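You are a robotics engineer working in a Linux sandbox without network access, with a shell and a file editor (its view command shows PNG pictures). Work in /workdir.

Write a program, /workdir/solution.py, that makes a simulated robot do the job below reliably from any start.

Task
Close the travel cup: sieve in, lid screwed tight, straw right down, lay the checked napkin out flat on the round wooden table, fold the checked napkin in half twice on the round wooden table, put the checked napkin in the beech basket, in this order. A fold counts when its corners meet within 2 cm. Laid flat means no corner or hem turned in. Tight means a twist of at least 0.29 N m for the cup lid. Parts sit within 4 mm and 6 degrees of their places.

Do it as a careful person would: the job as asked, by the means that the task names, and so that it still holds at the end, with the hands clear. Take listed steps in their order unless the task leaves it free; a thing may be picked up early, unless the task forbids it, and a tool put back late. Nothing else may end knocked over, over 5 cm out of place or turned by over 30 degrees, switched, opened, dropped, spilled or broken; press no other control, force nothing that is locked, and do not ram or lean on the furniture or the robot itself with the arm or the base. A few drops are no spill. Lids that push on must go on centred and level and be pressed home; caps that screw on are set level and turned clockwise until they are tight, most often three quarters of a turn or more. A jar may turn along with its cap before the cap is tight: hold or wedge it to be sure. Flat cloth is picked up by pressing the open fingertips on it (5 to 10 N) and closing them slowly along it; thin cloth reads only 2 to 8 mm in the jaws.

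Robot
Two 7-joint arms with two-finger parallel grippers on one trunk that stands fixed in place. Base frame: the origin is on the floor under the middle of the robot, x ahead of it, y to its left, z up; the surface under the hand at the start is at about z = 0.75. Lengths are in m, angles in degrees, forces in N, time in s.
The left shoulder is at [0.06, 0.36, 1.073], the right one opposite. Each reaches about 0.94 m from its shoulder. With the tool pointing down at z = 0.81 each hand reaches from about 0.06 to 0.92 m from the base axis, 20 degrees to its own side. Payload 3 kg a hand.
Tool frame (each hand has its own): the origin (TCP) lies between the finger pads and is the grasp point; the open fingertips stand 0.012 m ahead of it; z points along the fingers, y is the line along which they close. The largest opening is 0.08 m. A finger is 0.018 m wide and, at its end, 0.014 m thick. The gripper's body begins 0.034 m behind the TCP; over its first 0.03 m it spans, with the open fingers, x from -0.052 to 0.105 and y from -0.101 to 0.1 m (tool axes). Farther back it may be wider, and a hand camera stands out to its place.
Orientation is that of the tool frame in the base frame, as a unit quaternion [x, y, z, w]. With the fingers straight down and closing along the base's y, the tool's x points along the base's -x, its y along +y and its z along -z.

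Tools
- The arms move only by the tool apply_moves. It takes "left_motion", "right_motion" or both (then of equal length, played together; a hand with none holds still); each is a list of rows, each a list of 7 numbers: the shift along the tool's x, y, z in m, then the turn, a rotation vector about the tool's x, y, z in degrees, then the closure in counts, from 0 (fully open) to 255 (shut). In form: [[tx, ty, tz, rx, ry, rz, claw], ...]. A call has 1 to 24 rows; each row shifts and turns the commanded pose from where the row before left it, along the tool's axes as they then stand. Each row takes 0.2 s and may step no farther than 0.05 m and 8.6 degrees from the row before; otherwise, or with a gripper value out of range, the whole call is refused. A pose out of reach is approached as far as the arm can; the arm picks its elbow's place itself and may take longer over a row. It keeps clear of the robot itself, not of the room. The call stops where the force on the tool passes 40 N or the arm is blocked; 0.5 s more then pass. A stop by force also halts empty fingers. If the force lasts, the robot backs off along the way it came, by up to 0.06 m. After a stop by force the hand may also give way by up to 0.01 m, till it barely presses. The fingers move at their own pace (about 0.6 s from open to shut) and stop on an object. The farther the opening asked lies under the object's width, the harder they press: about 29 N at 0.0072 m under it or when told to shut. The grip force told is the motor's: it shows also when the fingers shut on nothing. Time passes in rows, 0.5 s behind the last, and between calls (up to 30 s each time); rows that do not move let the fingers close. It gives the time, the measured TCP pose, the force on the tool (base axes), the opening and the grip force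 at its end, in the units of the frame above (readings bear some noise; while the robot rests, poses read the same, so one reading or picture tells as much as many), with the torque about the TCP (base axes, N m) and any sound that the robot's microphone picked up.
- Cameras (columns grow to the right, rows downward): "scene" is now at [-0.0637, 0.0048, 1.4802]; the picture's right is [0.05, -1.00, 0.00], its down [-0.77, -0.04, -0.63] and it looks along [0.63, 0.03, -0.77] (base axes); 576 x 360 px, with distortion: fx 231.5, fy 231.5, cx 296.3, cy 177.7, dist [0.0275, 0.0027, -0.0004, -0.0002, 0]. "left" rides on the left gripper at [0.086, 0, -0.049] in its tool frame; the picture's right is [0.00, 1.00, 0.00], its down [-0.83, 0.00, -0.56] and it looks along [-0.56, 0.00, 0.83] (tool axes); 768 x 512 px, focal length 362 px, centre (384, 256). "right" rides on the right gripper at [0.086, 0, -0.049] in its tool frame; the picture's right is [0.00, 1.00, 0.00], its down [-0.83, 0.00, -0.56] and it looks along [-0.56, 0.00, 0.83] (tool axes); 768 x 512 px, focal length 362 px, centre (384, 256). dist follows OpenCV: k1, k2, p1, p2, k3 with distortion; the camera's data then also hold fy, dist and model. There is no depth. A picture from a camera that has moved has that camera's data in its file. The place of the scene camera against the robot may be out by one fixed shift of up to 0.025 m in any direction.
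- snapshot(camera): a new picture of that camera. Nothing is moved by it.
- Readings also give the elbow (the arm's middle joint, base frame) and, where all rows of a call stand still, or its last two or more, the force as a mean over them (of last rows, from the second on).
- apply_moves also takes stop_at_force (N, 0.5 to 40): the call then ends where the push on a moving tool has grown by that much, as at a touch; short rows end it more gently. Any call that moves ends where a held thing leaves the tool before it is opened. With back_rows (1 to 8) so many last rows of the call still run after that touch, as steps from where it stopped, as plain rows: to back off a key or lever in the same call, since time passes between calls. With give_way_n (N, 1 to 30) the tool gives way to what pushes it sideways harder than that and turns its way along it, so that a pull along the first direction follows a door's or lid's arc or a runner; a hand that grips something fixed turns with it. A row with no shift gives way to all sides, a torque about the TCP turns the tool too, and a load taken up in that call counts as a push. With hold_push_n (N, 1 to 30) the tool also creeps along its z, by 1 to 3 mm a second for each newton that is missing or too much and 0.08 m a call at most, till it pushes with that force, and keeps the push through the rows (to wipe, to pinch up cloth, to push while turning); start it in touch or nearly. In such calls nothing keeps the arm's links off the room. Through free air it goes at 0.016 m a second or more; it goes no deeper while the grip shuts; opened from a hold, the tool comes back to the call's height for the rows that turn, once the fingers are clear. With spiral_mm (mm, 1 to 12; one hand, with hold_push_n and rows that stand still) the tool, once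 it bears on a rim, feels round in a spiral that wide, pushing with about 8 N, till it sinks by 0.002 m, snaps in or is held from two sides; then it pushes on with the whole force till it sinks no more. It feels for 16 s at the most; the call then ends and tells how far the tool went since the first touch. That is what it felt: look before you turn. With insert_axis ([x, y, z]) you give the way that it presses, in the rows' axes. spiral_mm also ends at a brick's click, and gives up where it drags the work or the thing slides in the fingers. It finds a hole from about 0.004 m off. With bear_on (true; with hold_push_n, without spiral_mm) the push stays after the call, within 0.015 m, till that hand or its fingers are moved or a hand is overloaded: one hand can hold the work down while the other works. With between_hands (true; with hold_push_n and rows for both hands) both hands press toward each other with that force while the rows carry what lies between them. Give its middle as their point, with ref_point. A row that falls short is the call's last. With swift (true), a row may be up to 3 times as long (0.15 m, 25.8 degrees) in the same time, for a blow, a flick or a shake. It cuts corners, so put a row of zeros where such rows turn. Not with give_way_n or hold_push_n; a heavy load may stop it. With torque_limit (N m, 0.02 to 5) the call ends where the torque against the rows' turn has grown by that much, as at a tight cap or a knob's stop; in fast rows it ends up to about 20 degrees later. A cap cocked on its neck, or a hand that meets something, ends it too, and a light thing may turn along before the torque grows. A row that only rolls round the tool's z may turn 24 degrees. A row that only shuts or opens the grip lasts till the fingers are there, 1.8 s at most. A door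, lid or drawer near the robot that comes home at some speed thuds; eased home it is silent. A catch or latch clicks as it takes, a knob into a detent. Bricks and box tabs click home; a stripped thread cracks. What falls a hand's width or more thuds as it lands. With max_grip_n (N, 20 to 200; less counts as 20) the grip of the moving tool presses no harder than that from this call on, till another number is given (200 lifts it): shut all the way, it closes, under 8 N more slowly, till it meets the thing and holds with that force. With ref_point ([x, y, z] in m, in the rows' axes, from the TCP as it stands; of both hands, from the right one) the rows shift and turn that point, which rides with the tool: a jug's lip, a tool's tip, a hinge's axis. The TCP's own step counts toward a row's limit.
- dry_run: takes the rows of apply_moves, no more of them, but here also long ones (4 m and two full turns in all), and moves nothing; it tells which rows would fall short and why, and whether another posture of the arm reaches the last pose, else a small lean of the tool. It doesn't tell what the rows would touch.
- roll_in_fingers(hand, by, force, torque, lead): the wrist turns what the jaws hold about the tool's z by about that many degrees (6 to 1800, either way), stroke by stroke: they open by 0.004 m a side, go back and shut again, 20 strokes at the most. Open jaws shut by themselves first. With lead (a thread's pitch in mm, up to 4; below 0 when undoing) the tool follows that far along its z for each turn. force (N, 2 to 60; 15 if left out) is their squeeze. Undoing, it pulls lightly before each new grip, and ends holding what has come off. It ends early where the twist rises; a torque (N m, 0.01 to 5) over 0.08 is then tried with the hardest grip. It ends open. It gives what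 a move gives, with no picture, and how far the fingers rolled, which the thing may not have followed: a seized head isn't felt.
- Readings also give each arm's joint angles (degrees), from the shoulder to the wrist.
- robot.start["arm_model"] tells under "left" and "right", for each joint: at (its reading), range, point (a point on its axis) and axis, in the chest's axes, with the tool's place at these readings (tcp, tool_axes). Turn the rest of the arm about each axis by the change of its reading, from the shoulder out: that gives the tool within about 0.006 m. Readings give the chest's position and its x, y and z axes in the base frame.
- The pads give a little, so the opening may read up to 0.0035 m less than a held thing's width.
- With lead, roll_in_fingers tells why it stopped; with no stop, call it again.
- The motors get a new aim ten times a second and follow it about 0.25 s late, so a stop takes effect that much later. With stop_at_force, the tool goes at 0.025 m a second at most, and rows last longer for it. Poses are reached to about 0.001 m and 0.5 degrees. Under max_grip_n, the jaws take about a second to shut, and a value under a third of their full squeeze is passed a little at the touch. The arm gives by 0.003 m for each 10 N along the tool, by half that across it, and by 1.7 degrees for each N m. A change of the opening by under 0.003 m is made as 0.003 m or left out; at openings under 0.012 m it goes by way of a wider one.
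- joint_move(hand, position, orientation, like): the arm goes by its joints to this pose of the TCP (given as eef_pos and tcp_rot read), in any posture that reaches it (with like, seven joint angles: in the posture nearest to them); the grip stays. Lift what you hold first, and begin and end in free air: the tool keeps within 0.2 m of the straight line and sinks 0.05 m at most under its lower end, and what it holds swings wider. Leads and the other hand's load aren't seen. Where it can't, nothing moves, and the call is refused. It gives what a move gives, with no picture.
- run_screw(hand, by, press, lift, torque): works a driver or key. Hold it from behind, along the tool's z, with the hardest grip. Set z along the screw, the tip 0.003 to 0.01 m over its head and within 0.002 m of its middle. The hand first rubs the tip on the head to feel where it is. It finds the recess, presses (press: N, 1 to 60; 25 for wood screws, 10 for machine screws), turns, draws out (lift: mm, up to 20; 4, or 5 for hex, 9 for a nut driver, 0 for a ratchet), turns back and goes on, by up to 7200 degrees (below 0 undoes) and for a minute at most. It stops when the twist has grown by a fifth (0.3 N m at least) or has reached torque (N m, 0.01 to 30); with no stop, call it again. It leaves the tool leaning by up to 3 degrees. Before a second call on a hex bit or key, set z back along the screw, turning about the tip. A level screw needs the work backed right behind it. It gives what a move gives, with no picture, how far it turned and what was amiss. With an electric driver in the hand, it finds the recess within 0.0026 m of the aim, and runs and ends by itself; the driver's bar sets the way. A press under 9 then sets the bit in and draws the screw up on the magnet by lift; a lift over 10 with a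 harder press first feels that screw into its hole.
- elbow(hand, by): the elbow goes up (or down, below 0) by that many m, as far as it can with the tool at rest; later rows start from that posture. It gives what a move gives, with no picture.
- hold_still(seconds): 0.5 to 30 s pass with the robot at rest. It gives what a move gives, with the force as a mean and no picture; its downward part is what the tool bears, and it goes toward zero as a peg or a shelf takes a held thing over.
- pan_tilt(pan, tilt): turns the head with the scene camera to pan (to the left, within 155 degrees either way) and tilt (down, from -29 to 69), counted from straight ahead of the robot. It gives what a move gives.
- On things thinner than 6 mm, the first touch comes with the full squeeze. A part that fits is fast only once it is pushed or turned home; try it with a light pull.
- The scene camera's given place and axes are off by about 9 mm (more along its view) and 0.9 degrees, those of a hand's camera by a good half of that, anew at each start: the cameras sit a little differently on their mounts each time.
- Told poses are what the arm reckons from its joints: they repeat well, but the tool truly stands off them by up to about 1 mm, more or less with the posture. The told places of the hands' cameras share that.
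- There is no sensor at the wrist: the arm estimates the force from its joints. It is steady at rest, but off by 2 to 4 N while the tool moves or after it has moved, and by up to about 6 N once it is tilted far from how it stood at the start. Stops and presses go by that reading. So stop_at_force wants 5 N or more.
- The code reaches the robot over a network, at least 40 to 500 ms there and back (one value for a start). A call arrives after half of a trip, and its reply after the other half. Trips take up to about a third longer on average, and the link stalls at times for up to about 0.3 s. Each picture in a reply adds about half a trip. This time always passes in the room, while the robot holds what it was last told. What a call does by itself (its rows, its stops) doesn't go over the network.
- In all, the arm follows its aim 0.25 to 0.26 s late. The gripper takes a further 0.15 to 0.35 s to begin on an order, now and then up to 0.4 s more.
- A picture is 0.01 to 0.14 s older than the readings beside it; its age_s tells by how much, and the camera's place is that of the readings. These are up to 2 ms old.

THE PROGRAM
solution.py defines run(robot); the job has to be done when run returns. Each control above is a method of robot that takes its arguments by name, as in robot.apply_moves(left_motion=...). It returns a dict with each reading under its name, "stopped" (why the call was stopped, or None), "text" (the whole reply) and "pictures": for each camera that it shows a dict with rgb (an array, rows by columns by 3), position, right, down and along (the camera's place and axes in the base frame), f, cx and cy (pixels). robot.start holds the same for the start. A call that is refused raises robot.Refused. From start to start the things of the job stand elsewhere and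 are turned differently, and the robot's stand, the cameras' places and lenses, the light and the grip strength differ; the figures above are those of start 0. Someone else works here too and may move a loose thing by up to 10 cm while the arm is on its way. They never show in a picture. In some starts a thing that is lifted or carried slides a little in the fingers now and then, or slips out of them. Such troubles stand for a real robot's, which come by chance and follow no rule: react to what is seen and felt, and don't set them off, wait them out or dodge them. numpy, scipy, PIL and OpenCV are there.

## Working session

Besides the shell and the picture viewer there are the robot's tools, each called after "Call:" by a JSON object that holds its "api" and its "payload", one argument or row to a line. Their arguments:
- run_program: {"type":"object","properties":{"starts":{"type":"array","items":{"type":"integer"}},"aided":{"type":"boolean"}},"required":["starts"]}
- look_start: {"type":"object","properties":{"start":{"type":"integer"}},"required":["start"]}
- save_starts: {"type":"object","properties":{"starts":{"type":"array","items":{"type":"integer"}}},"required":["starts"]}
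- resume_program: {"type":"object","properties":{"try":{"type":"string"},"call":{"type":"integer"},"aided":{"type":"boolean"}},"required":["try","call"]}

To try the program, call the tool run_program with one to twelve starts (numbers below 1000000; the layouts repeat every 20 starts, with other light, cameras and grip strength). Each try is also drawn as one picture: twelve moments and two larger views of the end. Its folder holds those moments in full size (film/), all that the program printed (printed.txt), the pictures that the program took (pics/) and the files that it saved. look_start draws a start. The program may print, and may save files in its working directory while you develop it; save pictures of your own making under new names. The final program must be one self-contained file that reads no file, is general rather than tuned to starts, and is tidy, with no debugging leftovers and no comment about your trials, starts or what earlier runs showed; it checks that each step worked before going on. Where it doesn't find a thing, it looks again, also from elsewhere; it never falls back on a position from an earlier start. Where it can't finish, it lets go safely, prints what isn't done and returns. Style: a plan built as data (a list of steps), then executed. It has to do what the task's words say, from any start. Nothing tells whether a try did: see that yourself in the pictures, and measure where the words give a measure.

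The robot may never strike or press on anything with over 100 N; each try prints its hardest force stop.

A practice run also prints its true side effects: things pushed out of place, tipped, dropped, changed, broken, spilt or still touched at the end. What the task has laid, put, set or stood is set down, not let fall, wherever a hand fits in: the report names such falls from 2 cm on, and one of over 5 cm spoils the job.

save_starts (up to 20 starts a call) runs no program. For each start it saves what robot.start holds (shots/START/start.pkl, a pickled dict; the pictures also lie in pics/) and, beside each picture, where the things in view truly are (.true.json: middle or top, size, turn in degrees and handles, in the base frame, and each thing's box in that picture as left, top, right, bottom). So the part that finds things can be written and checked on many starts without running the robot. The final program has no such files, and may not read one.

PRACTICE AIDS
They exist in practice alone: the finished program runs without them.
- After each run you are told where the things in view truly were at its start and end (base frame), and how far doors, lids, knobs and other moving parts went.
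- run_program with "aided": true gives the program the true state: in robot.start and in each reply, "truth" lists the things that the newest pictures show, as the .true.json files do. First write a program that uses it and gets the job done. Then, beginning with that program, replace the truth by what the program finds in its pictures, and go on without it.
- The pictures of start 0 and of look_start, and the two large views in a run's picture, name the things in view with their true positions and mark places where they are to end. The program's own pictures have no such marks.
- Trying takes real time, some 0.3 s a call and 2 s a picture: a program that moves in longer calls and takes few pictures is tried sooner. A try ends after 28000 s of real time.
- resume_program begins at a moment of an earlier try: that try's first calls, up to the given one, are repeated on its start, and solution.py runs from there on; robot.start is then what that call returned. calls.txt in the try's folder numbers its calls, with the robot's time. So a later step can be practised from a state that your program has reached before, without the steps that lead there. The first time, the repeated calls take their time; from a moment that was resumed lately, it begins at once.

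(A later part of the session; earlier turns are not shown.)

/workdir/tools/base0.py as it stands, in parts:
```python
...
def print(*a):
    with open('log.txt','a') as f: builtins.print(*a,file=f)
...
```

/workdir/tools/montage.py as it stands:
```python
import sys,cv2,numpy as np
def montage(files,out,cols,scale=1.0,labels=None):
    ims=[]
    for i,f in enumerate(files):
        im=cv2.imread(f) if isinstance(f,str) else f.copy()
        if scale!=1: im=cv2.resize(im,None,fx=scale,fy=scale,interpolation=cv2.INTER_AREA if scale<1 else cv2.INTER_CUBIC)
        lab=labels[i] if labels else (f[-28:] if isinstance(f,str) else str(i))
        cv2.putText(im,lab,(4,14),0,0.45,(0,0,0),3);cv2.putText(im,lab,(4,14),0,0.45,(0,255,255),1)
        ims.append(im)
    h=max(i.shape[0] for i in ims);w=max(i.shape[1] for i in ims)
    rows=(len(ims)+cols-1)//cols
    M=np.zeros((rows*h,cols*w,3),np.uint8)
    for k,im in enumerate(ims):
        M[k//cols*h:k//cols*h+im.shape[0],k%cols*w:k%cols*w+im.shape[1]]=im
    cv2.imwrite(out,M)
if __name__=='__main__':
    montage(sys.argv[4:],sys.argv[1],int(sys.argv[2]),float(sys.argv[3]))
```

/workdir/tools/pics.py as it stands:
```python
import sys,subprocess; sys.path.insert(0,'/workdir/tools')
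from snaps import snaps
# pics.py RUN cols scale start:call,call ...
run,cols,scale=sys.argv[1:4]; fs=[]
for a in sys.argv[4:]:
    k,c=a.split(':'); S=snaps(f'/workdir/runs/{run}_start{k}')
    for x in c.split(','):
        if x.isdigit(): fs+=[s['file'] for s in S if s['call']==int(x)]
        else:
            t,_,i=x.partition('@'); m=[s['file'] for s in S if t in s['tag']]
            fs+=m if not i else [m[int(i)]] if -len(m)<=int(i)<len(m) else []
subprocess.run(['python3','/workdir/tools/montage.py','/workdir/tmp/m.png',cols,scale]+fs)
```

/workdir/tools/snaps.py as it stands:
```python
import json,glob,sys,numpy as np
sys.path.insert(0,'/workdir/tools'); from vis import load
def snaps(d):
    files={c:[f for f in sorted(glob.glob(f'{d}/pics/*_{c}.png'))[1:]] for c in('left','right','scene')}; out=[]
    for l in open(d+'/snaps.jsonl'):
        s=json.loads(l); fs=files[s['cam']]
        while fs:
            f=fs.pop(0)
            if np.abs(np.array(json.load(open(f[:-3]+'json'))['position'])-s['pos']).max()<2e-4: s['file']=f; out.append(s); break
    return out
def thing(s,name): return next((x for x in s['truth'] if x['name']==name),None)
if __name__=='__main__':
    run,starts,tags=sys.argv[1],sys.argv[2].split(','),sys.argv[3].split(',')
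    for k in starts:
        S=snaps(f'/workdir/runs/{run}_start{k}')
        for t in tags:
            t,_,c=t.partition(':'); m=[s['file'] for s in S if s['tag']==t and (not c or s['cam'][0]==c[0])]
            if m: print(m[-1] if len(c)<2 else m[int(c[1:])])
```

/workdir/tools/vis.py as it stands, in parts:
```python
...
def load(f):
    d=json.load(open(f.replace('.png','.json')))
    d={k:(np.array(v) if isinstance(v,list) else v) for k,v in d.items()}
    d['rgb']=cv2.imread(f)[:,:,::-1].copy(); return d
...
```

View /workdir/tmp/m.png

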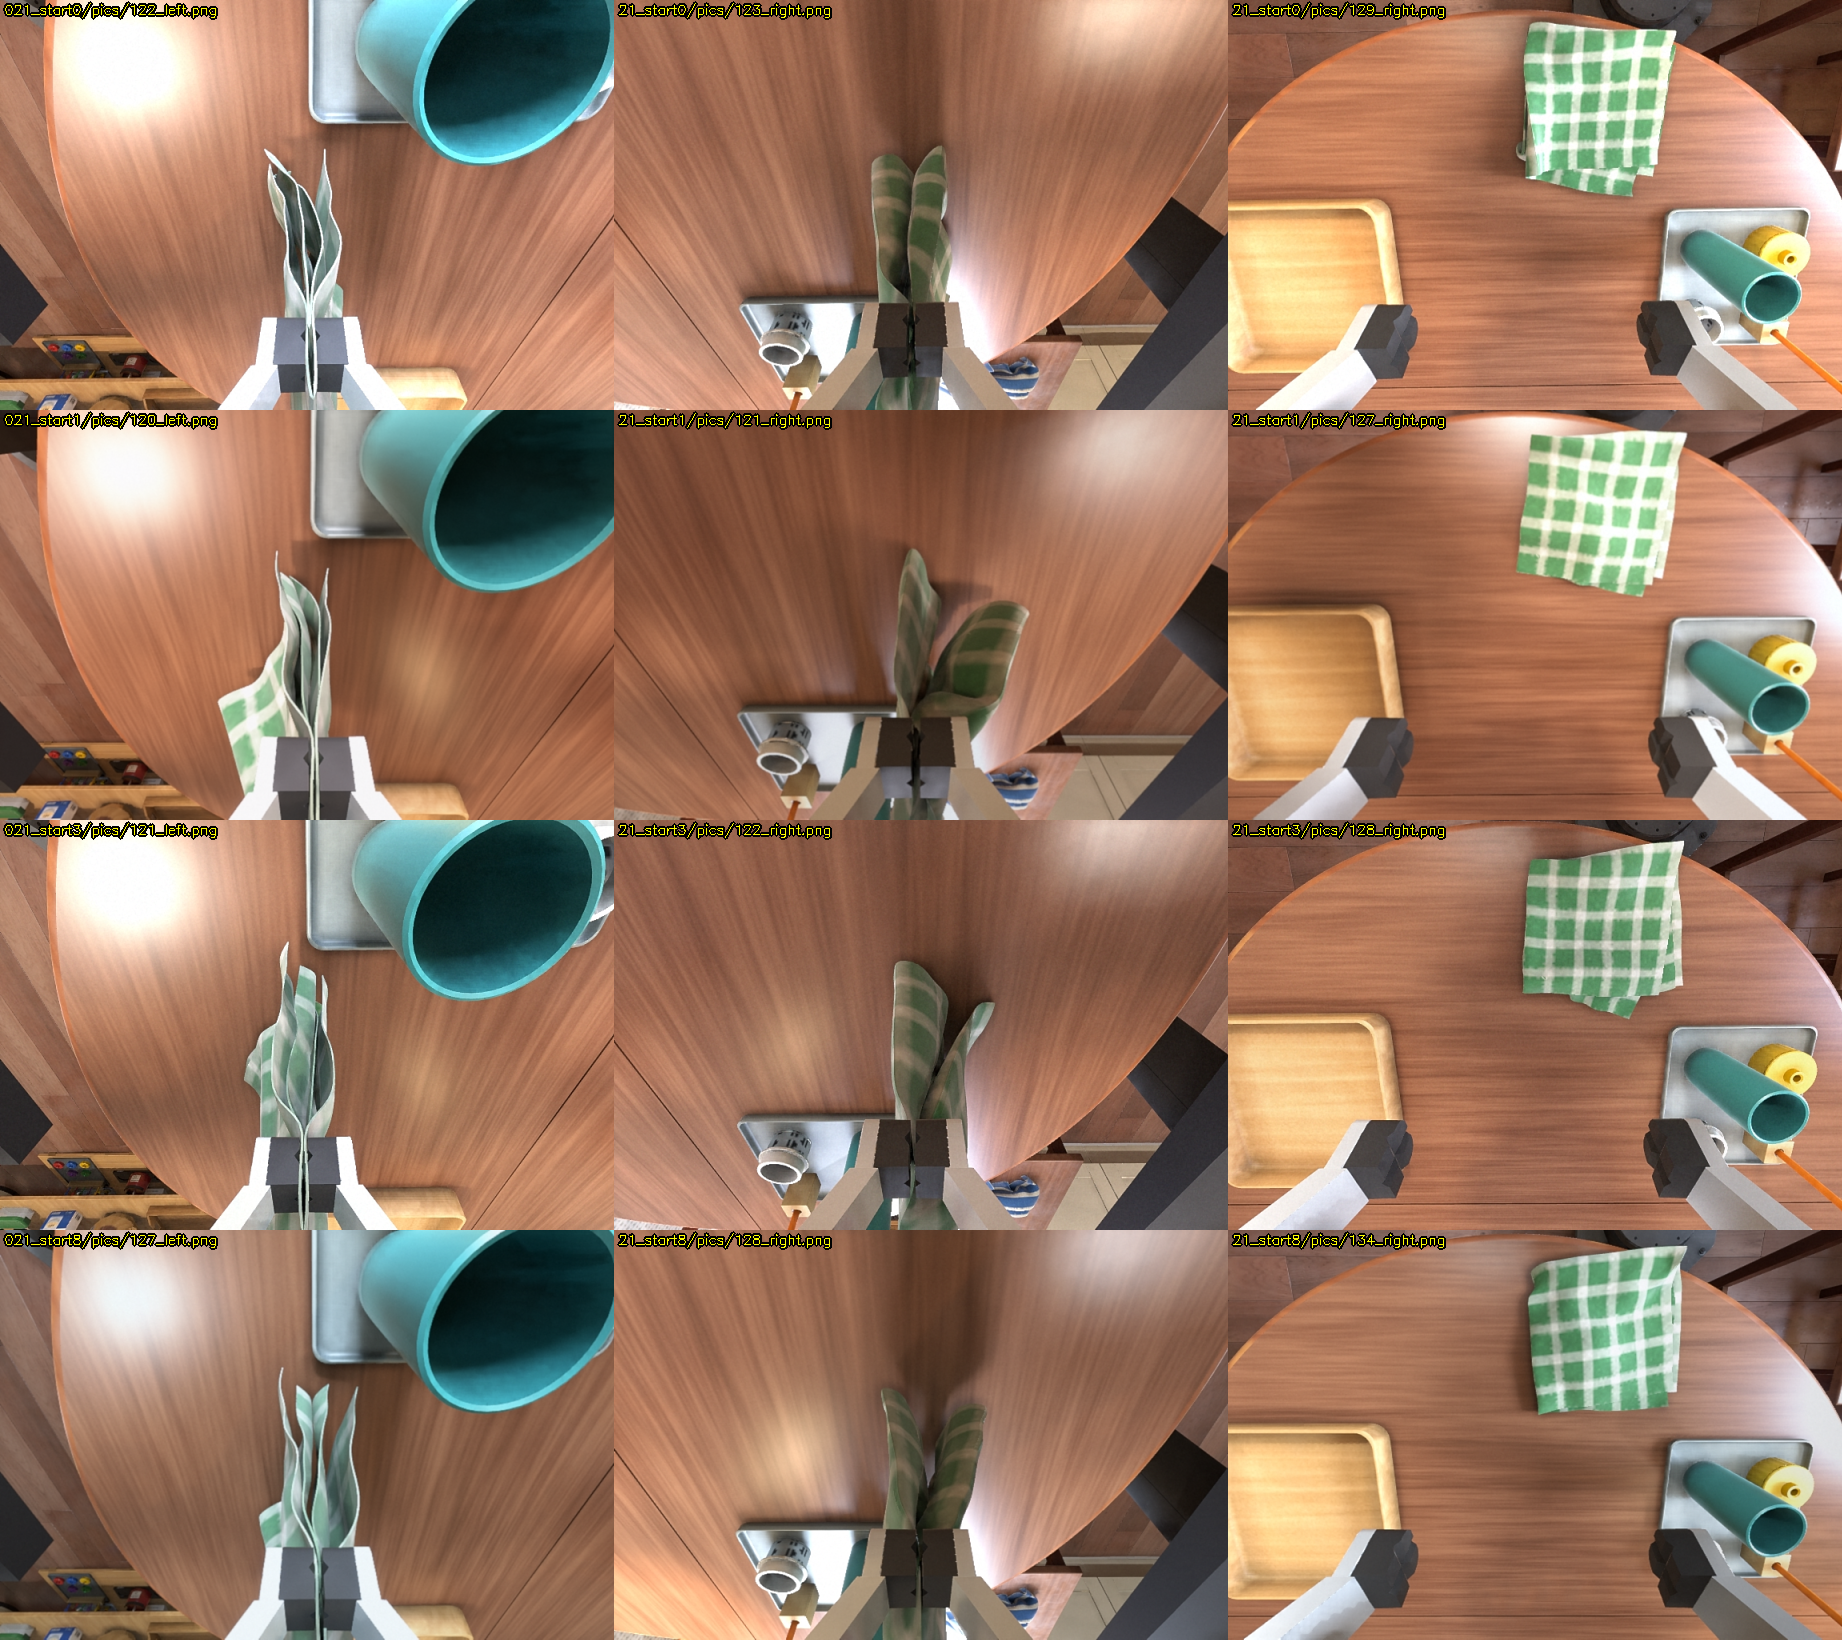

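```bash
cd /workdir; for k in 2 6 1 9 10; do echo "== $k"; awk '/STEP put the napkin/{f=1} f' runs/035_start$k/log.txt | grep -E "PIC|EDGE|stopped|Could" | sed -E 's/q\[[^]]*\]//g; s/<_run_code//g; s/<_run_module_as_main//; s/ PIC right//' | cut -c1-130 | tail -9; done; python3 tools/pics.py 035 5 0.45 6:stow@-5,stow@-4,stow@-3,stow@-2,is_folded_twice@-1 2:stow@-5,stow@-4,stow@-3,stow@-2,is_folded_twice@-1 9:stow@-5,stow@-4,stow@-3,stow@-2,is_folded_twice@-1
```

```text
== 2
#184 stow [[351,-621,743],[358,-607,761],[361,-608,762],[355,-621,743]] 0.26 0.767
#186 stow [[354,-618,771],[359,-606,765],[362,-607,765],[358,-618,767]] 0.26 0.771
#188 stow [[354,-618,772],[359,-605,762],[361,-606,762],[357,-618,769]] 0.26 0.772
#196 look<packet<is_folded_twice [[550,-754,761],[563,-734,767],[566,-735,767],[551,-754,760]] 0.26 0.773
#198 look<packet<packet_hems [[550,-754,761],[563,-734,767],[566,-735,767],[551,-754,760]] 0.26 0.773
#200 look<packet<packet_hems [[550,-754,761],[563,-734,767],[566,-735,767],[551,-754,760]] 0.26 0.773
#202 look<packet<packet_hems [[550,-754,761],[563,-734,767],[566,-735,767],[551,-754,760]] 0.26 0.773
#204 look<packet<packet_hems [[550,-754,761],[563,-734,767],[566,-735,767],[551,-754,760]] 0.26 0.773
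#206 look<packet<packet_hems [[550,-754,761],[563,-734,767],[566,-735,767],[551,-754,760]] 0.26 0.773
== 6
#186 stow [[359,-639,739],[391,-606,756],[362,-627,752],[360,-629,743]] 0.27 0.771
#188 stow [[362,-636,772],[392,-606,755],[362,-625,768],[362,-627,765]] 0.26 0.772
#190 stow [[361,-637,770],[387,-611,751],[360,-628,767],[360,-628,764]] 0.25 0.771
#197 look<packet<is_folded_twice [[554,-753,756],[589,-719,758],[562,-741,761],[552,-747,756]] 0.27 0.768
#199 look<packet<packet_hems [[554,-753,756],[589,-719,758],[562,-741,761],[552,-747,756]] 0.27 0.768
#201 look<packet<packet_hems [[554,-753,756],[589,-719,758],[562,-741,761],[552,-747,756]] 0.27 0.768
#203 look<packet<packet_hems [[554,-753,756],[589,-719,758],[562,-741,761],[552,-747,756]] 0.27 0.768
#205 look<packet<packet_hems [[554,-753,756],[589,-719,758],[562,-741,761],[552,-747,756]] 0.27 0.768
#207 look<packet<packet_hems [[554,-753,756],[589,-719,758],[562,-741,761],[552,-747,756]] 0.27 0.768
== 1
#167 find_basket<stow [[706,-429,751],[698,-439,752],[532,-340,761],[680,-367,751]] 0.27 0.783
#169 look<packet<stow [[706,-429,751],[698,-439,752],[532,-340,761],[680,-367,751]] 0.27 0.783
EDGE [201.   1.] [330,-570,750] 22
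#177 stow [[340,-577,745],[336,-561,750],[519,-498,757],[406,-593,751]] 0.26 0.782
#180 stow [[340,-577,745],[336,-561,750],[519,-498,757],[406,-593,751]] 0.26 0.782
#182 stow [[340,-577,745],[336,-561,750],[519,-498,757],[406,-593,751]] 0.26 0.782
SAY Could not put the napkin in the basket: the right hand fell short of its place
== 9
== 10
```

View /workdir/tmp/m.png

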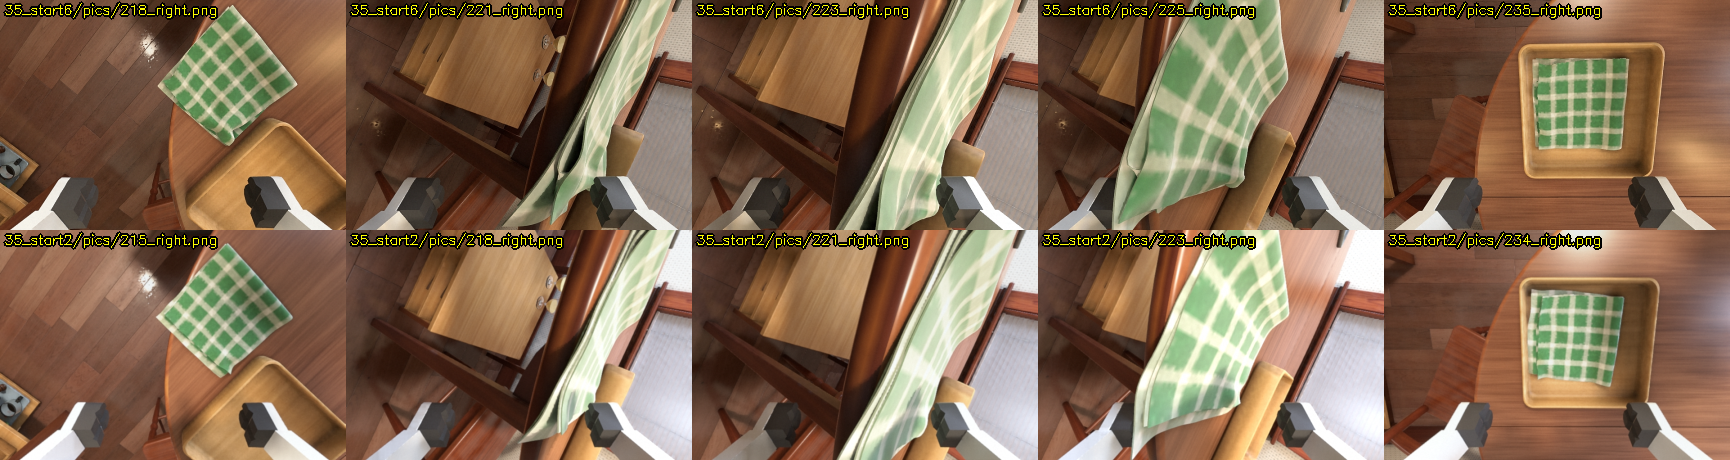

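```bash
cd /workdir; awk '/EDGE/{f=1} f' runs/035_start1/log.txt | grep -v PIC | cut -c1-420 | head -14; echo; awk '/EDGE/{f=1} f' runs/035_start6/log.txt | grep -v PIC | cut -c1-220 | head -24; python3 - <<'E'
import pickle,glob
s=pickle.load(open(sorted(glob.glob('/workdir/shots/*/start.pkl'))[0],'rb'))
for j in s['arm_model']['right']['joints'] if 'joints' in s['arm_model']['right'] else s['arm_model']['right'].items(): print(j)
E
ls tools tmp | head -120 | tr '\n' ' '
```

```text
EDGE [201.   1.] [330,-570,750] 22
#170 t369 travel<land<slide r[601,-378,835] F[0,1,0] T0.11 w0.0799 g0 q[-2,29,10,117,-8,35,-49] 
#171 t370 land<slide<glide r[601,-377,766] F[1,-1,2] T0.07 w0.0799 g0 q[-1,38,8,115,-10,28,-48] 
#172 t372 land<slide<glide r[602,-377,764] F[-1,-2,8] T0.1 w0.0799 g0 q[-1,38,8,114,-10,28,-48] 
#173 t377 slide<glide<stow r[497,-451,764] F[0,3,7] T0.08 w0.0799 g0 q[11,27,-8,137,13,16,16] 
#174 t381 slide<glide<stow r[444,-525,764] F[0,2,8] T0.11 w0.0799 g0 q[11,24,-14,145,27,12,39] 
#175 t382 slide<glide<stow r[442,-526,819] F[1,0,0] T0.0 w0.0799 g0 q[19,14,-24,148,17,19,47] 
#176 t384 travel<stow<_run_code r[381,-613,969] F[2,2,0] T0.14 w0.0799 g0 q[8,-8,-37,140,12,65,34] 
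#178 t386 travel<stow<_run_code r[406,-540,930] F[-1,0,0] T0.1 w0.0799 g0 q[10,-11,-22,154,-7,36,62] 
#179 t389 stow<_run_code<_run_module_as_main r[333,-569,743] F[1,2,2] T-0.19 w0.0799 g0 q[60,-81,-127,166,16,-32,-37] 
#181 t390 stow<_run_code<_run_module_as_main r[346,-564,744] F[0,-1,2] T0.02 w0.0799 g0 q[67,-76,-130,166,3,-32,-22]  right hand out of reach, approached as far as the arm can: row 1 (row 1: joint 6 at its end (1 is at the shoulder); short by 0.024 m and 0.0 degrees)
#183 t392 stow<_run_code<_run_module_as_main r[351,-561,748] F[0,-1,2] T0.06 w0.0799 g0 q[68,-76,-129,166,4,-33,-22]  right hand out of reach, approached as far as the arm can: row 2 (row 2: joint 6 at its end (1 is at the shoulder); short by 0.006 m and 0.0 degrees)
Traceback (most recent call last):
  File "solution.py", line 1802, in do

EDGE [208.  15.] [353,-640,750] 43
#174 t361 travel<land<slide r[546,-341,834] F[0,-1,-1] T0.06 w0.08 g0 q[6,15,-4,140,2,24,-55] 
#175 t362 land<slide<glide r[546,-342,765] F[-1,-1,0] T0.1 w0.08 g0 q[5,26,-2,138,3,16,-56] 
#176 t364 land<slide<glide r[546,-341,764] F[-2,-1,8] T-0.13 w0.08 g0 q[5,27,-2,138,3,16,-56] 
#177 t369 slide<glide<stow r[437,-504,764] F[1,4,10] T-0.02 w0.08 g0 q[-1,21,-13,151,31,9,-14] 
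#178 t371 slide<glide<stow r[442,-558,765] F[-2,0,6] T0.0 w0.08 g0 q[-3,24,-18,146,34,13,-5] 
#179 t372 slide<glide<stow r[442,-559,819] F[-2,-1,-3] T-0.05 w0.08 g0 q[7,14,-30,150,21,19,4] 
#180 t375 travel<stow<_run_code r[415,-661,970] F[-1,-1,-1] T-0.15 w0.08 g0 q[0,9,-42,123,8,74,0] 
#182 t377 travel<stow<_run_code r[421,-577,929] F[0,-2,-1] T0.11 w0.08 g0 q[4,-10,-36,152,-10,36,23] 
#183 t380 stow<_run_code<_run_module_as_main r[364,-632,743] F[-1,1,-2] T-0.32 w0.08 g0 q[-10,44,-45,136,89,80,-80] 
#185 t382 stow<_run_code<_run_module_as_main r[391,-605,742] F[0,-2,-2] T0.01 w0.08 g0 q[-6,42,-43,138,92,76,-78] 
#187 t385 stow<_run_code<_run_module_as_main r[388,-609,789] F[1,0,-2] T-0.04 w0.08 g0 q[-3,33,-48,141,86,75,-74] 
#189 t388 stow<_run_code<_run_module_as_main r[369,-626,761] F[1,0,6] T0.12 w0.0068 g11 q[-8,40,-46,138,88,78,-79] 
#191 t390 stow<_run_code<_run_module_as_main r[373,-622,798] F[0,-1,-4] T-0.18 w0.0039 g4 q[-4,33,-51,141,84,76,-74] 
#192 t394 lay_in_basket<stow<_run_code r[447,-551,1022] F[1,-1,-2] T-0.17 w0.0039 g4 q[2,-19,-28,144,-11,53,30] 
#193 t399 lay_in_basket<stow<_run_code r[740,-567,1028] F[0,-2,-1] T-0.11 w0.0039 g4 q[2,33,-24,80,14,69,21] 
#194 t404 lay_in_basket<stow<_run_code r[589,-719,785] F[0,-1,0] T0.03 w0.0041 g4 q[-15,42,-20,105,23,36,-3] 
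#195 t407 lay_in_basket<stow<_run_code r[580,-728,850] F[0,-1,-2] T-0.06 w0.0305 g0 q[-12,35,-24,107,20,42,-3] 
#196 t410 travel<look<packet r[656,-709,991] F[0,0,-1] T-0.03 w0.08 g0 q[-16,49,-20,57,2,96,-32] 
SAY IN 49 [2,-6,0],[37,28,2],[10,6,5] 0.768 [552,-747]
STEP even out the napkin in the basket 197
#198 t412 travel<look<packet r[637,-729,990] F[-1,0,-1] T0.02 w0.08 g0 q[-17,46,-20,61,2,94,-34] 
HEMS [12,10] 0.9
#200 t414 travel<look<packet r[637,-729,990] F[-1,0,-1] T0.0 w0.08 g0 q[-17,46,-20,61,2,94,-34] 
('at', [5.41, -18.47, 8.49, 127.53, 2.83, 70.8, 12.55])
('range', [[-164.0, 164.0], [-99.0, 99.0], [-164.0, 164.0], [6.0, 174.0], [-164.0, 164.0], [-33.0, 179.0], [-209.0, 119.0]])
('point', [[0.06, -0.36, 0.0], [0.06, -0.36, 0.0], [-0.0397, -0.3694, 0.2997], [0.0362, -0.35, 0.3256], [0.4158, -0.2614, 0.2769], [0.4158, -0.2614, 0.2769], [0.5016, -0.2424, 0.1699]])
('axis', [[0.0, 0.0, 1.0], [-0.0942, 0.9956, 0.0], [-0.3154, -0.0298, 0.9485], [-0.2327, 0.9714, -0.0468], [0.9217, 0.2049, -0.3294], [-0.2171, 0.9762, -0.0002], [-0.0004, -0.0003, -1.0]])
('slides', [False, False, False, False, False, False, False])
('tcp', [0.5016, -0.2424, 0.0699])
('tool_axes', [[-1.0, 0.0002, 0.0004], [0.0002, 1.0, -0.0003], [-0.0004, -0.0003, -1.0]])
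tmp: a.png an32.py an32b.py an32c.py an32d.py an36.py an37.py b.png cal.py cal009.pkl cal021.pkl cal021b.pkl cal2.py cal3.py cnt15_0 cnt15_1 cnt15_2 cnt16_0 crop1.py dry e10.py e11.py e12.py e13.py e14.py e15.py e16.py e17.py e18.py e19.py e20.py e21.py e22.py e23.py e7.py e8.py e9.py f1a.py fc1.py fc2.py fing.pkl fing.py fing2.py fing3.py fing4.py fing5.py m.png m2.png ml1.py ml2.py ml3.py ml4.py ml5.py ml6.py mounts32.pkl nc1.py nc2.py post1.py post2.py r19.py r21.py src_034 src_035 st1.py st2.py st3.py st4.py sv1.py tc1.py tc2.py tr1.py v1.py v10.py v11.py v12.py v13.py v14.py v2.py v3.py v4.py v5.py v6.py v7.py v8.py v9.py x32.py x33.py x34.py x35.py x36.py  tools: base0.py base1.py build.sh cloth1.py cloth2.py cloth3.py dev.py fake.py kin.py last.sh montage.py pics.py says.sh sh.py short.sh smoke.py smoke_cup.py snaps.py vis.py 
```

```bash
cd /workdir; cat src/f_scene.py src/y_plan.py src/z_practice.py
```

```text
# ---------------------------------------------------------------- the scene

class Scene:
    """What the robot knows of the things on the table, and how it gets about between them and looks at them."""

    def __init__(self, arms):
        self.arms = arms
        self.mounts = {hand: np.zeros(6) for hand in HANDS}
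        self.poses = {}
        self.in_cup = ["cup"]
        self.napkin_place = None

    def place(self, name):
        return self.poses[name][:3].copy()

    def view(self, hand):
        picture = self.arms.robot.snapshot(camera=hand)["pictures"][hand]
        return View(picture, self.mounts[hand], self.arms.bodies(hand)[-4:])

    def view_from(self, hand, waypoint):
        self.travel(hand, within_reach(hand, waypoint), dict(rows=2))
        return self.view(hand)

    def bodies(self):
        """The rigid things as convex bodies."""
        solids = {"cup": circles((0.031, 0.02), (0.028, -CUP_HEIGHT), count=18),
                  "sieve": circles((0.027, 0.0), (0.027, -SIEVE_HEIGHT), count=18),
                  "lid": circles((0.008, LID_HEIGHT - LID_SKIRT), (0.031, 0.0), (0.031, -LID_SKIRT), count=18),
                  "straw": circles((0.004, 0.0), (0.004, -STRAW_LENGTH), count=4),
                  "block": circles((0.018, 0.0), (0.018, -0.04), count=8),
                  "tray": SHAPES["tray"].points * [1.01, 1.01, 1],
                  "basket": SHAPES["basket"].points * [1.015, 1.015, 1]}
        return {name: placed(solid, self.poses[name]) for name, solid in solids.items() if name in self.poses}

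    def obstacles(self, *but):
        """Points spread over the rigid things, leaving out those named."""
        points = [np.array([[0.0, 0.0, -1.0]])]
        for name, body in self.bodies().items():
            if name in TURNS and name not in but:
                rim = body[body[:, 2] > body[:, 2].max() - 0.001]
                points.append(hull(rim, rim[:, :2], 80)[0])
            elif name not in but:
                ring = len(body) // (3 if name == "lid" else 2)
                levels = int(np.ptp(body[:, 2]) / 0.012) + 2
                top, bottom = body[-2 * ring:-ring], body[-ring:]
                points += [body, *np.linspace(top, bottom, levels), *np.linspace(top, top.mean(0), 3)]
        return np.vstack(points)

    def free(self, points, overhang=0.0):
        """How far the points of the table's top lie from the tray, the basket and the table's edge."""
        gaps = [TABLE_RADIUS - 0.012 + overhang - length((points - self.place("table"))[..., :2])]
        for name in ("tray", "basket"):
            pose, half = self.poses[name], SHAPES[name].points[:, :2].max(0)
            beyond = np.abs((points - pose[:3]) @ np.stack([unit(pose[5]), unit(pose[5] + 90)], 1)) - half + 0.01
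            gaps.append(box_distance(beyond) - 0.01)
        return np.min(gaps, 0)

    def travel(self, hand, waypoint, *then, **options):
        """Take an empty hand to a waypoint: up as far as the things in the way ask, across, and down."""
        arms = self.arms
        other = arms.bodies(HANDS[hand == "left"]).reshape(-1, 3)
        points, start = np.vstack([self.obstacles(), other]), arms.aim[hand]
        goal = arms.waypoint(arms.advanced(hand, start, waypoint))
        for height in (0.84, 0.90, 0.98, 1.05):
            way = [dict(z=max(start[2], height)), dict(goal, z=max(goal["to"][2], height))]
            across = [aim for aim in arms.paths({hand: way}, 0.02, 5)[hand] if aim[2] > min(way[0]["z"], way[1]["z"]) - 1e-6]
            if min(clearance(points, arms.waypoint(aim)) for aim in across) > 0.02:
                break
        arms.go(hand, *way, goal, *then, **options)

    def first_glance(self):
        """Rough places of the cup and the napkin from the head's camera."""
        for attempt, pan in enumerate((None, 0, -30, 30)):
            if attempt:
                self.arms.move({hand: [dict(PARK[hand], to=(0.4, 0.5 * SIDE[hand], 1.15))] for hand in HANDS})
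                self.arms.state = self.arms.robot.pan_tilt(pan=pan, tilt=50)
            view = View(self.arms.robot.snapshot(camera="scene")["pictures"]["scene"])
            cup, napkin = blob(view, teal, 0.06, TABLE + 0.06), blob(view, green, 0.05, TABLE + 0.015)
            if cup is not None and napkin is not None:
                return cup, napkin
        raise Failed("the cup or the napkin is not to be seen")

    def calibrated_views(self, hand, sights):
        """Look from all these places and learn from the pictures how the hand's camera sits."""
        self.mounts[hand] = np.zeros(6)
        views = [self.view_from(hand, dict(sight, jaws=OPEN)) for sight in sights]
        pads = self.arms.place(hand) + PAD_PLACES @ self.arms.axes(hand).T
        self.mounts[hand], features = calibrate(views[::-1], pads)
        if features < 100:
            raise Failed(f"the {hand} camera finds too little to go by")
        return [View(view.picture, self.mounts[hand], view.fingers) for view in views]

    def survey(self):
        cup, napkin = self.first_glance()
        cup, napkin, between = at(cup, TABLE + 0.05), at(napkin, TABLE), at(0.7 * cup + 0.3 * napkin, TABLE + 0.04)
        self.napkin_place, self.poses = napkin, {}
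        self.travel("left", PARK["left"])
        views = self.calibrated_views("right", [
            looking_at(between, 0.32, 120), looking_at(cup, 0.31, 190, -15), looking_at(between, 0.36, 200, 20),
            looking_at(cup, 0.32, 270), looking_at(between, 0.33, 345, -10), looking_at(napkin, 0.36, 300),
            looking_at(napkin + (0.05, -0.08, 0), 0.42, 180, 24)])
        self.travel("right", PARK["right"])
        self.calibrated_views("left", [
            looking_at(cup, 0.33, 170, 0), looking_at(cup, 0.31, 125, -25), looking_at(cup, 0.32, 90, -10),
            looking_at(cup, 0.38, 55, -15), looking_at(cup + (0, 0.06, 0), 0.33, 10, -5)])
        self.travel("left", PARK["left"])
        for name in STANDING:
            found = find(views, name, *((napkin, 0.5) if name in ("basket", "table") else (cup, 0.2)))
            if found.support.max() >= 0.55:
                self.note(name, found.pose)

    def is_known(self):
        return all(name in self.poses for name in STANDING)

    def note(self, name, pose):
        """Record where a thing is, and with it whatever it holds or is held by."""
        self.poses[name] = pose
        if name in self.in_cup:
            for part in self.in_cup:
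                self.poses[part][:2] = pose[:2]
        elif name == "straw":
            self.poses["block"] = np.r_[at(pose, TRAY_FLOOR + 0.04), 0, 0, 0]

    def refind(self, views, name, reach=0.12, needed=0.55):
        """Bring a thing's pose up to date; returns whether the views show it."""
        found = find(views, name, self.place(name), reach, self.place(name)[2])
        if found.support.min() >= needed:
            self.note(name, found.pose)
        return found.support.min() >= needed

    def watch(self, view, name):
        """Look for a thing anew if the view shows its place and it no longer stands there."""
        pose, shape = self.poses[name], SHAPES[name]
        if view.shows(view.pixels(placed(shape.points, pose))).mean() > 0.6:
            if fit([view], shape, pose, [0.001, 0.001, 0, 0, 0, 0.3], (3, 2)).support[0] < 0.4:
                self.refind([view], name, needed=0.8)


# ---------------------------------------------------------------- the plan

# After a failure the hands let go and the plan goes on at the step named in `back_to`, or at the same one.
Step = namedtuple("Step", "name do check let_go tries back_to", defaults=(None,))


def make_plan(scene, cup, napkin):
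    flat = "lay the napkin out flat"

    def evening(name, hems, back_to=None):
        return Step(name, partial(napkin.even_out, hems), partial(napkin.is_even, hems), napkin.let_go, 2, back_to)

    return [
        Step("find the things", scene.survey, scene.is_known, lambda: None, 3),
        Step("put the sieve in", partial(cup.seat, "sieve"), partial(cup.is_seated, "sieve"), cup.let_go, 6),
        Step("set the lid on", partial(cup.seat, "lid"), partial(cup.is_seated, "lid"), cup.let_go, 6),
        Step("screw the lid tight", cup.screw_lid, cup.is_lid_tight, cup.let_go, 5),
        Step("put the straw right down", cup.insert_straw, cup.is_straw_down, cup.let_go, 6),
        Step(flat, napkin.flatten, napkin.is_flat, napkin.let_go, 6),
        Step("fold the napkin once", napkin.fold_once, napkin.is_folded_once, napkin.let_go, 3, flat),
        evening("even out the napkin's first fold", napkin.strip_hems, flat),
        Step("fold the napkin twice", napkin.fold_twice, napkin.is_folded_twice, napkin.let_go, 3, flat),
        evening("even out the napkin's second fold", napkin.packet_hems, flat),
        Step("put the napkin in the basket", napkin.stow, napkin.is_stowed, napkin.let_go, 3),
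        evening("even out the napkin in the basket", napkin.packet_hems),
    ]


def execute(plan, troubles):
    """Work through the plan; returns the names of the steps that are not done."""
    names, failures, index = [step.name for step in plan], Counter(), 0
    while index < len(plan):
        step = plan[index]
        try:
            step.do()
            if not step.check():
                raise Failed("it does not look right")
            index += 1
        except troubles as trouble:
            print(f"Could not {step.name}: {trouble}")
            with suppress(*troubles):
                step.let_go()
            failures[step.name] += 1
            if failures[step.name] == step.tries:
                break
            index = names.index(step.back_to or step.name)
    return names[index:]


def run(robot):
    arms = Arms(robot)
    scene = Scene(arms)
    undone = execute(make_plan(scene, CupWork(arms, scene), NapkinWork(arms, scene)), (Failed, robot.Refused))
    print("Not done: " + "; ".join(undone) if undone else "The job is done.")

# ================= practice only =================
import json, pickle, sys, traceback, builtins, time, os
IDS={0.5548: 0, 0.4359: 1, 0.5278: 2, 0.5493: 3, 0.6294: 4, 0.6533: 5, 0.5137: 6, 0.5022: 7, 0.591: 8, 0.509: 9, 0.5123: 10, 0.4705: 11, 0.6115: 12, 0.5555: 13, 0.5399: 14, 0.5135: 15, 0.5473: 16, 0.5563: 17, 0.5921: 18, 0.606: 19}
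SHIFT={**dict.fromkeys((0,2,3,6,8,14,16),(0,0)),1:(.05,.1),7:(.05,.1),4:(0,.05),11:(0,.05),5:(.05,-.05),**dict.fromkeys((9,12,13,17,18,19),(.05,.05)),10:(-.1,.1),15:(.1,0)}
def log(*a):
    with open('log.txt','a') as f: builtins.print(*a,file=f)
def say(*a): log('SAY',*a)
def mm(v): return str(np.round(np.array(v,float)*1000).astype(int).tolist()).replace(' ','')
def spread(T): return int(round(1000*max(np.linalg.norm(a-c) for a in T for c in T)))
class Spy:
    def __init__(s,robot,sid,calls=0):
        s.r=robot; s.start=robot.start; s.Refused=robot.Refused; s.n=calls; s.O=np.r_[SHIFT[sid],0]; s.things={}; s.last=robot.start; s.T=None; s.cup=True
    def where(s):
        return '<'.join([f.name for f in traceback.extract_stack()[::-1] if f.name not in('where','call','snapshot','feel','follow','press','move','go','each','view','view_from','<dictcomp>','carry','do','check','execute','<listcomp>','<lambda>','run','practise','<module>')][:3])
    def snapshot(s,camera):
        r=s.r.snapshot(camera=camera); s.n+=1; w=s.where()
        for x in r.get('truth',[]): s.things[x['name'].split()[-1]]=x
        x=next((x for x in r.get('truth',[]) if x['name']=='checked napkin'),None)
        if x: s.T=np.array(x['own_corners'])-s.O
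        cupwork=[f"{k}{mm(np.array(y['centre'])-s.O)}"+(f"t{y['tilt']}" if y['tilt'] else '') for y in r.get('truth',[]) if (k:=y['name'].split()[-1]) in('cup','sieve','lid','straw')] if s.cup else []
        log(f'#{s.n} PIC {camera} {w}',*(cupwork if s.cup else (mm(s.T),x['lies_open'],x['top_z']) if x else ()))
        with open('snaps.jsonl','a') as f: f.write(json.dumps(dict(cam=camera,tag=w,call=s.n,truth=r.get('truth',[]),t=s.last['time'],pos=list(map(float,r['pictures'][camera]['position'])),**{k:s.last[k] for k in s.last if k.endswith(('eef_pos','tcp_rot','width'))}),default=lambda a:np.array(a).tolist())+'\n')
        return r
    def __getattr__(s,name):
        def call(**k):
            L=s.last=getattr(s.r,name)(**k); s.n+=1
            out=[f"{h[0]}{mm(L[h+'_eef_pos']-s.O)} F{np.round(L[h+'_force']).astype(int).tolist()} T{L[h+'_ft_torque'][2]} w{L[h+'_width']} g{L[h+'_grasp_force']:.0f} q{np.round(L[h+'_joint angles']).astype(int).tolist()}".replace(', ',',') for h in HANDS if h+'_motion' in k or k.get('hand')==h]
            extra=[l[:200] for l in L['text'].split('\n') if not l.startswith(('left_','right_','left joints','right joints','time','chest','head','truth','stop'))]
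            log(f"#{s.n} t{L['time']:.0f} {s.where()}",*out,(L['stopped'] or '').split('; the commanded')[0][:160],*extra)
            return L
        return call
def report(spy,name):
    T=spy.T; x=spy.things.get('napkin')
    if T is None: return
    if 'flat' in name: say('FLAT',x['lies_open'],mm(T.mean(0)[:2]))
    if 'once' in name or 'first' in name: say('F1',mm([(T[3]-T[0])[:2],(T[2]-T[1])[:2]]))
    if 'twice' in name or 'second' in name or 'basket' in name: say('IN' if 'basket' in name else 'F2',spread(T),mm(T-T[3])[1:-9],x['top_z'],mm(T[3][:2]))
def practise(robot,tweak=None,resume=None,lenient=True,skip=()):
    """tweak(plan,spy,arms,scene,cup,napkin,sid) -> plan; resume: state file"""
    global print
    st=pickle.load(open(resume,'rb')) if resume else None
    sid=st['sid'] if st else IDS.get(robot.start['left_eef_pos'][0],0)
    spy=Spy(robot,sid,st['n'] if st else 0); arms=Arms(spy); scene=Scene(arms); napkin=NapkinWork(arms,scene); cup=CupWork(arms,scene); print=say
    if st:
        arms.aim=st['aim']; scene.__dict__.update(st['scene']); napkin.__dict__.update(st['napkin']); cup.__dict__.update(st['cup'])
    plan=[s for s in make_plan(scene,cup,napkin) if not any(k in s.name for k in skip)]
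    if tweak: plan=tweak(plan,spy,arms,scene,cup,napkin,sid)
    keep=lambda o:{k:v for k,v in o.__dict__.items() if k not in('arms','scene','seen') and not k.isupper() and not callable(v)}
    def wrapped(step):
        cloth='napkin' in step.name; key=next((k for k in('sieve','tight','lid','straw','flat','once','twice','first','second','even','basket') if k in step.name),step.name.split()[0])
        def do():
            pickle.dump(dict(sid=sid,n=spy.n,aim=arms.aim,scene=keep(scene),napkin=keep(napkin),cup=keep(cup)),open(f"state_{key}_{spy.n}.pkl",'wb')); log('STEP',step.name,spy.n); spy.cup=not cloth
            try: step.do()
            except Failed: log(traceback.format_exc(-4)); raise
        def check():
            ok=step.check(); report(spy,step.name)
            if key=='tight': say('twist',round(cup.twist,2))
            if not ok and cloth and lenient: say('CHECK SAYS NO')
            return ok or (cloth and lenient)
        return step._replace(do=do,check=check,tries=(1 if cloth else 3) if lenient else step.tries)
    hems=Napkin.hems
    def spied(self,*a):
        h=hems(self,*a); log('HEMS',mm([x.short for x in h]),round(float(self.top_corner(*a)[1]),2)); return h
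    Napkin.hems=spied
    say(sid)
    for part in ([[s for s in plan if ('napkin' in s.name)==c] for c in(False,True)] if lenient else [plan]):
        try: say('undone',len(execute([wrapped(s) for s in part],(Failed,robot.Refused))),'t',round(spy.last['time'])); cup.park_left()
        except Exception as e: log(traceback.format_exc()); say('CRASH',repr(e)[:100])
```

```bash
cd /workdir; cat src/d_napkin.py
```

```text
# ---------------------------------------------------------------- the napkin

NAPKIN = 0.33
CHECK = NAPKIN / 10
STRIPE = 0.0112

Corner = namedtuple("Corner", "tip inward white_hems doubt")
# A place on the outline, the way out there, and how far the top layer ends short of it.
Hem = namedtuple("Hem", "place outward short")


def band(inside, white_hem):
    """Whether the checks are green this far inside a hem of that kind."""
    return inside % CHECK > STRIPE if white_hem else inside % CHECK < CHECK - STRIPE


class Napkin:
    """The napkin as one view shows it: its outline at height z, counter-clockwise in 1 mm steps."""

    def __init__(self, view, near, others=(), z=TABLE + 0.001, colour=pale):
        self.view, self.z = view, z
        ground = grid(at(near, z), 0.35, 0.001)
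        pixels = view.pixels(ground)
        free = view.shows(pixels, others).astype(np.uint8)
        checks = cv2.morphologyEx(free & (view.read(green, pixels) > 0.035), cv2.MORPH_OPEN, np.ones((3, 3)))
        if checks.sum() < 1500:
            raise Failed("the napkin is not in view")
        away, tone = cv2.distanceTransform(1 - checks, cv2.DIST_L2, 5), view.read(colour, pixels)
        wood = np.median(tone[(free > 0) & (away > 18) & (away < 40)])
        cloth = ndimage.binary_fill_holes((free > 0) & (away < 17) & (tone > wood + 0.035))
        labels, count = ndimage.label(cv2.morphologyEx(cloth.astype(np.uint8), cv2.MORPH_OPEN, np.ones((2, 2))))
        cloth = labels == 1 + np.argmax(ndimage.sum(checks, labels, range(1, count + 1)))
        rim = max(cv2.findContours(cloth.astype(np.uint8), cv2.RETR_EXTERNAL, cv2.CHAIN_APPROX_NONE)[0], key=len)
        rim = ndimage.gaussian_filter1d(ground[rim[:, 0, 1], rim[:, 0, 0]], 1.0, axis=0, mode="wrap")
        run = np.r_[0, np.cumsum(length(np.diff(rim, axis=0)))]
        self.outline = np.stack([np.interp(np.arange(0, run[-1], 0.001), run, column) for column in rim.T], 1)
        self.normals = np.cross(normed(np.roll(self.outline, -6, 0) - np.roll(self.outline, 6, 0)), UP)
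        self.area, self.middle = cloth.sum() * 1e-6, ground[cloth].mean(0)
        self.whole = view.shows(view.pixels(self.middle + 1.03 * (self.outline - self.middle))).all()
        self.green_level = 0.45 * np.median(view.read(green, pixels)[cloth & (checks > 0)])
        labels, count = ndimage.label(ndimage.binary_erosion(cloth & self.is_green(ground), iterations=2))
        sizes = np.bincount(labels.ravel())[1:]
        self.checks = int(np.sum((sizes > 130) & (sizes < 650)))

    def is_green(self, points):
        return self.view.read(green, self.view.pixels(points)) > self.green_level

    def corners(self):
        """The napkin's own corners that lie open: square, sharp, and with the checks running along their hems."""
        outline, found = self.outline, []
        ahead, behind = np.roll(outline, -15, 0) - outline, np.roll(outline, 15, 0) - outline
        angles = (heading(behind.T) - heading(ahead.T)) % 360
        for i in np.nonzero((angles == ndimage.minimum_filter1d(angles, 31, mode="wrap")) & (angles < 130))[0]:
            hems = [outline[(i + way * np.arange(4, 26)) % len(outline)] for way in (1, -1)]
            ways = [np.linalg.svd(hem - hem.mean(0))[2][0] for hem in hems]
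            ways = [way * np.sign(way @ (hem.mean(0) - outline[i])) for way, hem in zip(ways, hems)]
            back = np.linalg.lstsq(np.stack([ways[0], -ways[1]], 1), hems[1].mean(0) - hems[0].mean(0), rcond=None)[0]
            tip = hems[0].mean(0) + back[0] * ways[0]
            s, t = np.meshgrid(*[np.arange(0.003, 0.029, 0.001)] * 2)
            seen = self.is_green(tip + s[..., None] * ways[0] + t[..., None] * ways[1])
            wrong, white = min((np.mean(seen != (band(s, a) & band(t, b))), a + b) for a in (0, 1) for b in (0, 1))
            doubt = wrong + abs(ways[0] @ ways[1] - 0.08) / 2 + 30 * length(outline - tip).min()
            found.append(Corner(tip, heading(ways[0] + ways[1]), white, doubt))
        return sorted(found, key=lambda corner: corner.doubt)

    def has_white_hem(self, outward):
        """Whether the hem that faces this way is the white one, rather than the hem opposite."""
        shares = [self.is_green(self.outline[self.normals @ way > 0.9] - 0.005 * way).mean() for way in (outward, -outward)]
        return shares[0] < shares[1]

    def seam(self, point, along, across, from_white, middle=0.0):
        """How far along from a point, near `middle`, the pattern starts anew as at a white hem or as at a green one."""
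        s, t = np.meshgrid(np.arange(middle - CHECK, middle + CHECK, 0.0005), np.arange(0.003, 0.034, 0.001))
        white = ~self.is_green(point + s[..., None] * along + t[..., None] * across)
        stripe = np.angle(np.sum(white * np.exp(2j * np.pi * s / CHECK))) / (2 * np.pi) * CHECK
        return wrap(stripe + (-0.5 if from_white else 0.5) * STRIPE, middle, CHECK)

    def top_corner(self, tip, inward, white_hems):
        """The corner of the top layer near a corner of the outline, and how well the checks there bear it out.

        `inward` holds the azimuths that lead in from the layer's two hems, `white_hems` the kinds of these.
        """
        s, t = np.meshgrid(np.arange(-0.008, 0.125, 0.001), np.arange(-0.011, 0.09, 0.001), indexing="ij")
        u, v = s[:70, :70] - s.min(), t[:70, :70] - t.min()
        fade = np.exp(-np.hypot(u, v) / 0.04)
        checks = np.float32(((band(u, white_hems[0]) & band(v, white_hems[1])) - 0.5) * fade / fade.sum())
        best = (-np.inf, None, 0.0)
        for skews in itertools.product((-6, 0, 6), repeat=2):
            points = tip + s[..., None] * unit(inward[0] + skews[0]) + t[..., None] * unit(inward[1] + skews[1])
            agree = 0.5 + 2 * cv2.matchTemplate(np.float32(self.is_green(points) - 0.5), checks, cv2.TM_CCORR)
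            worth = agree - 3.5 * s[:len(agree), :1]
            cell = np.unravel_index(worth.argmax(), worth.shape)
            best = max(best, (worth[cell], points[cell], agree[cell]), key=lambda found: found[0])
        return best[1:]

    def hems(self, tip, inward, white_hems):
        """How the layers meet at the two hems next to a corner of the outline."""
        top, support = self.top_corner(tip, inward, white_hems)
        if support < 0.7:
            raise Failed("the top layer's corner is not to be seen")
        ways = [unit(azimuth) for azimuth in inward]
        places = [self.edge(top + 0.02 * way + 0.016 * other, -way) for way, other in (ways, ways[::-1])]
        return [Hem(place, -way, (top - place) @ way) for place, way in zip(places, ways)]

    def edge(self, point, outward, band=0.008):
        """The outline's farthest place from `point` in a direction."""
        offsets = self.outline - point
        near = (np.abs(offsets @ np.cross(UP, outward)) < band) & (offsets @ outward > 0)
        if not near.any():
            raise Failed("the napkin does not lie where it should")
        return at(point + np.percentile(offsets[near] @ outward, 75) * outward, self.z)

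    def tip(self, near, outward, within=0.04):
        """The outline's outermost point near a place, or None where it cannot be seen."""
        points = self.outline[length((self.outline - near)[:, :2]) < within]
        if not len(points):
            return None
        tip = points[(points @ outward).argmax()]
        clear = self.view.shows(self.view.pixels(tip + circles((0.004, 0.0), count=8))).all()
        return tip if clear and length((tip - near)[:2]) < within - 0.003 else None

    def quad(self, azimuth):
        """Where the four sides meet: far left, far right, near right and near left, looking along the azimuth."""
        box = cv2.minAreaRect((self.outline[:, :2] * 1000).astype(np.float32))
        forward, lines = wrap(box[2], azimuth, 90), []
        for side in range(4):
            outward, along = unit(forward + 90 - 90 * side), unit(forward - 90 * side)
            out, run = self.outline @ outward, self.outline @ along
            keep = (self.normals @ outward > 0.85) & (out > out.max() - 0.04)
            if keep.sum() < 40:
                raise Failed("the napkin has no straight sides")
            slope, offset = np.polyfit(run[keep], out[keep], 1)
            lines.append(np.r_[(outward - slope * along)[:2], offset])
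        pairs = np.array([[lines[side], lines[(side + 1) % 4]] for side in range(4)])
        return np.array([at(np.linalg.solve(pair[:, :2], pair[:, 2]), self.z) for pair in pairs])
```

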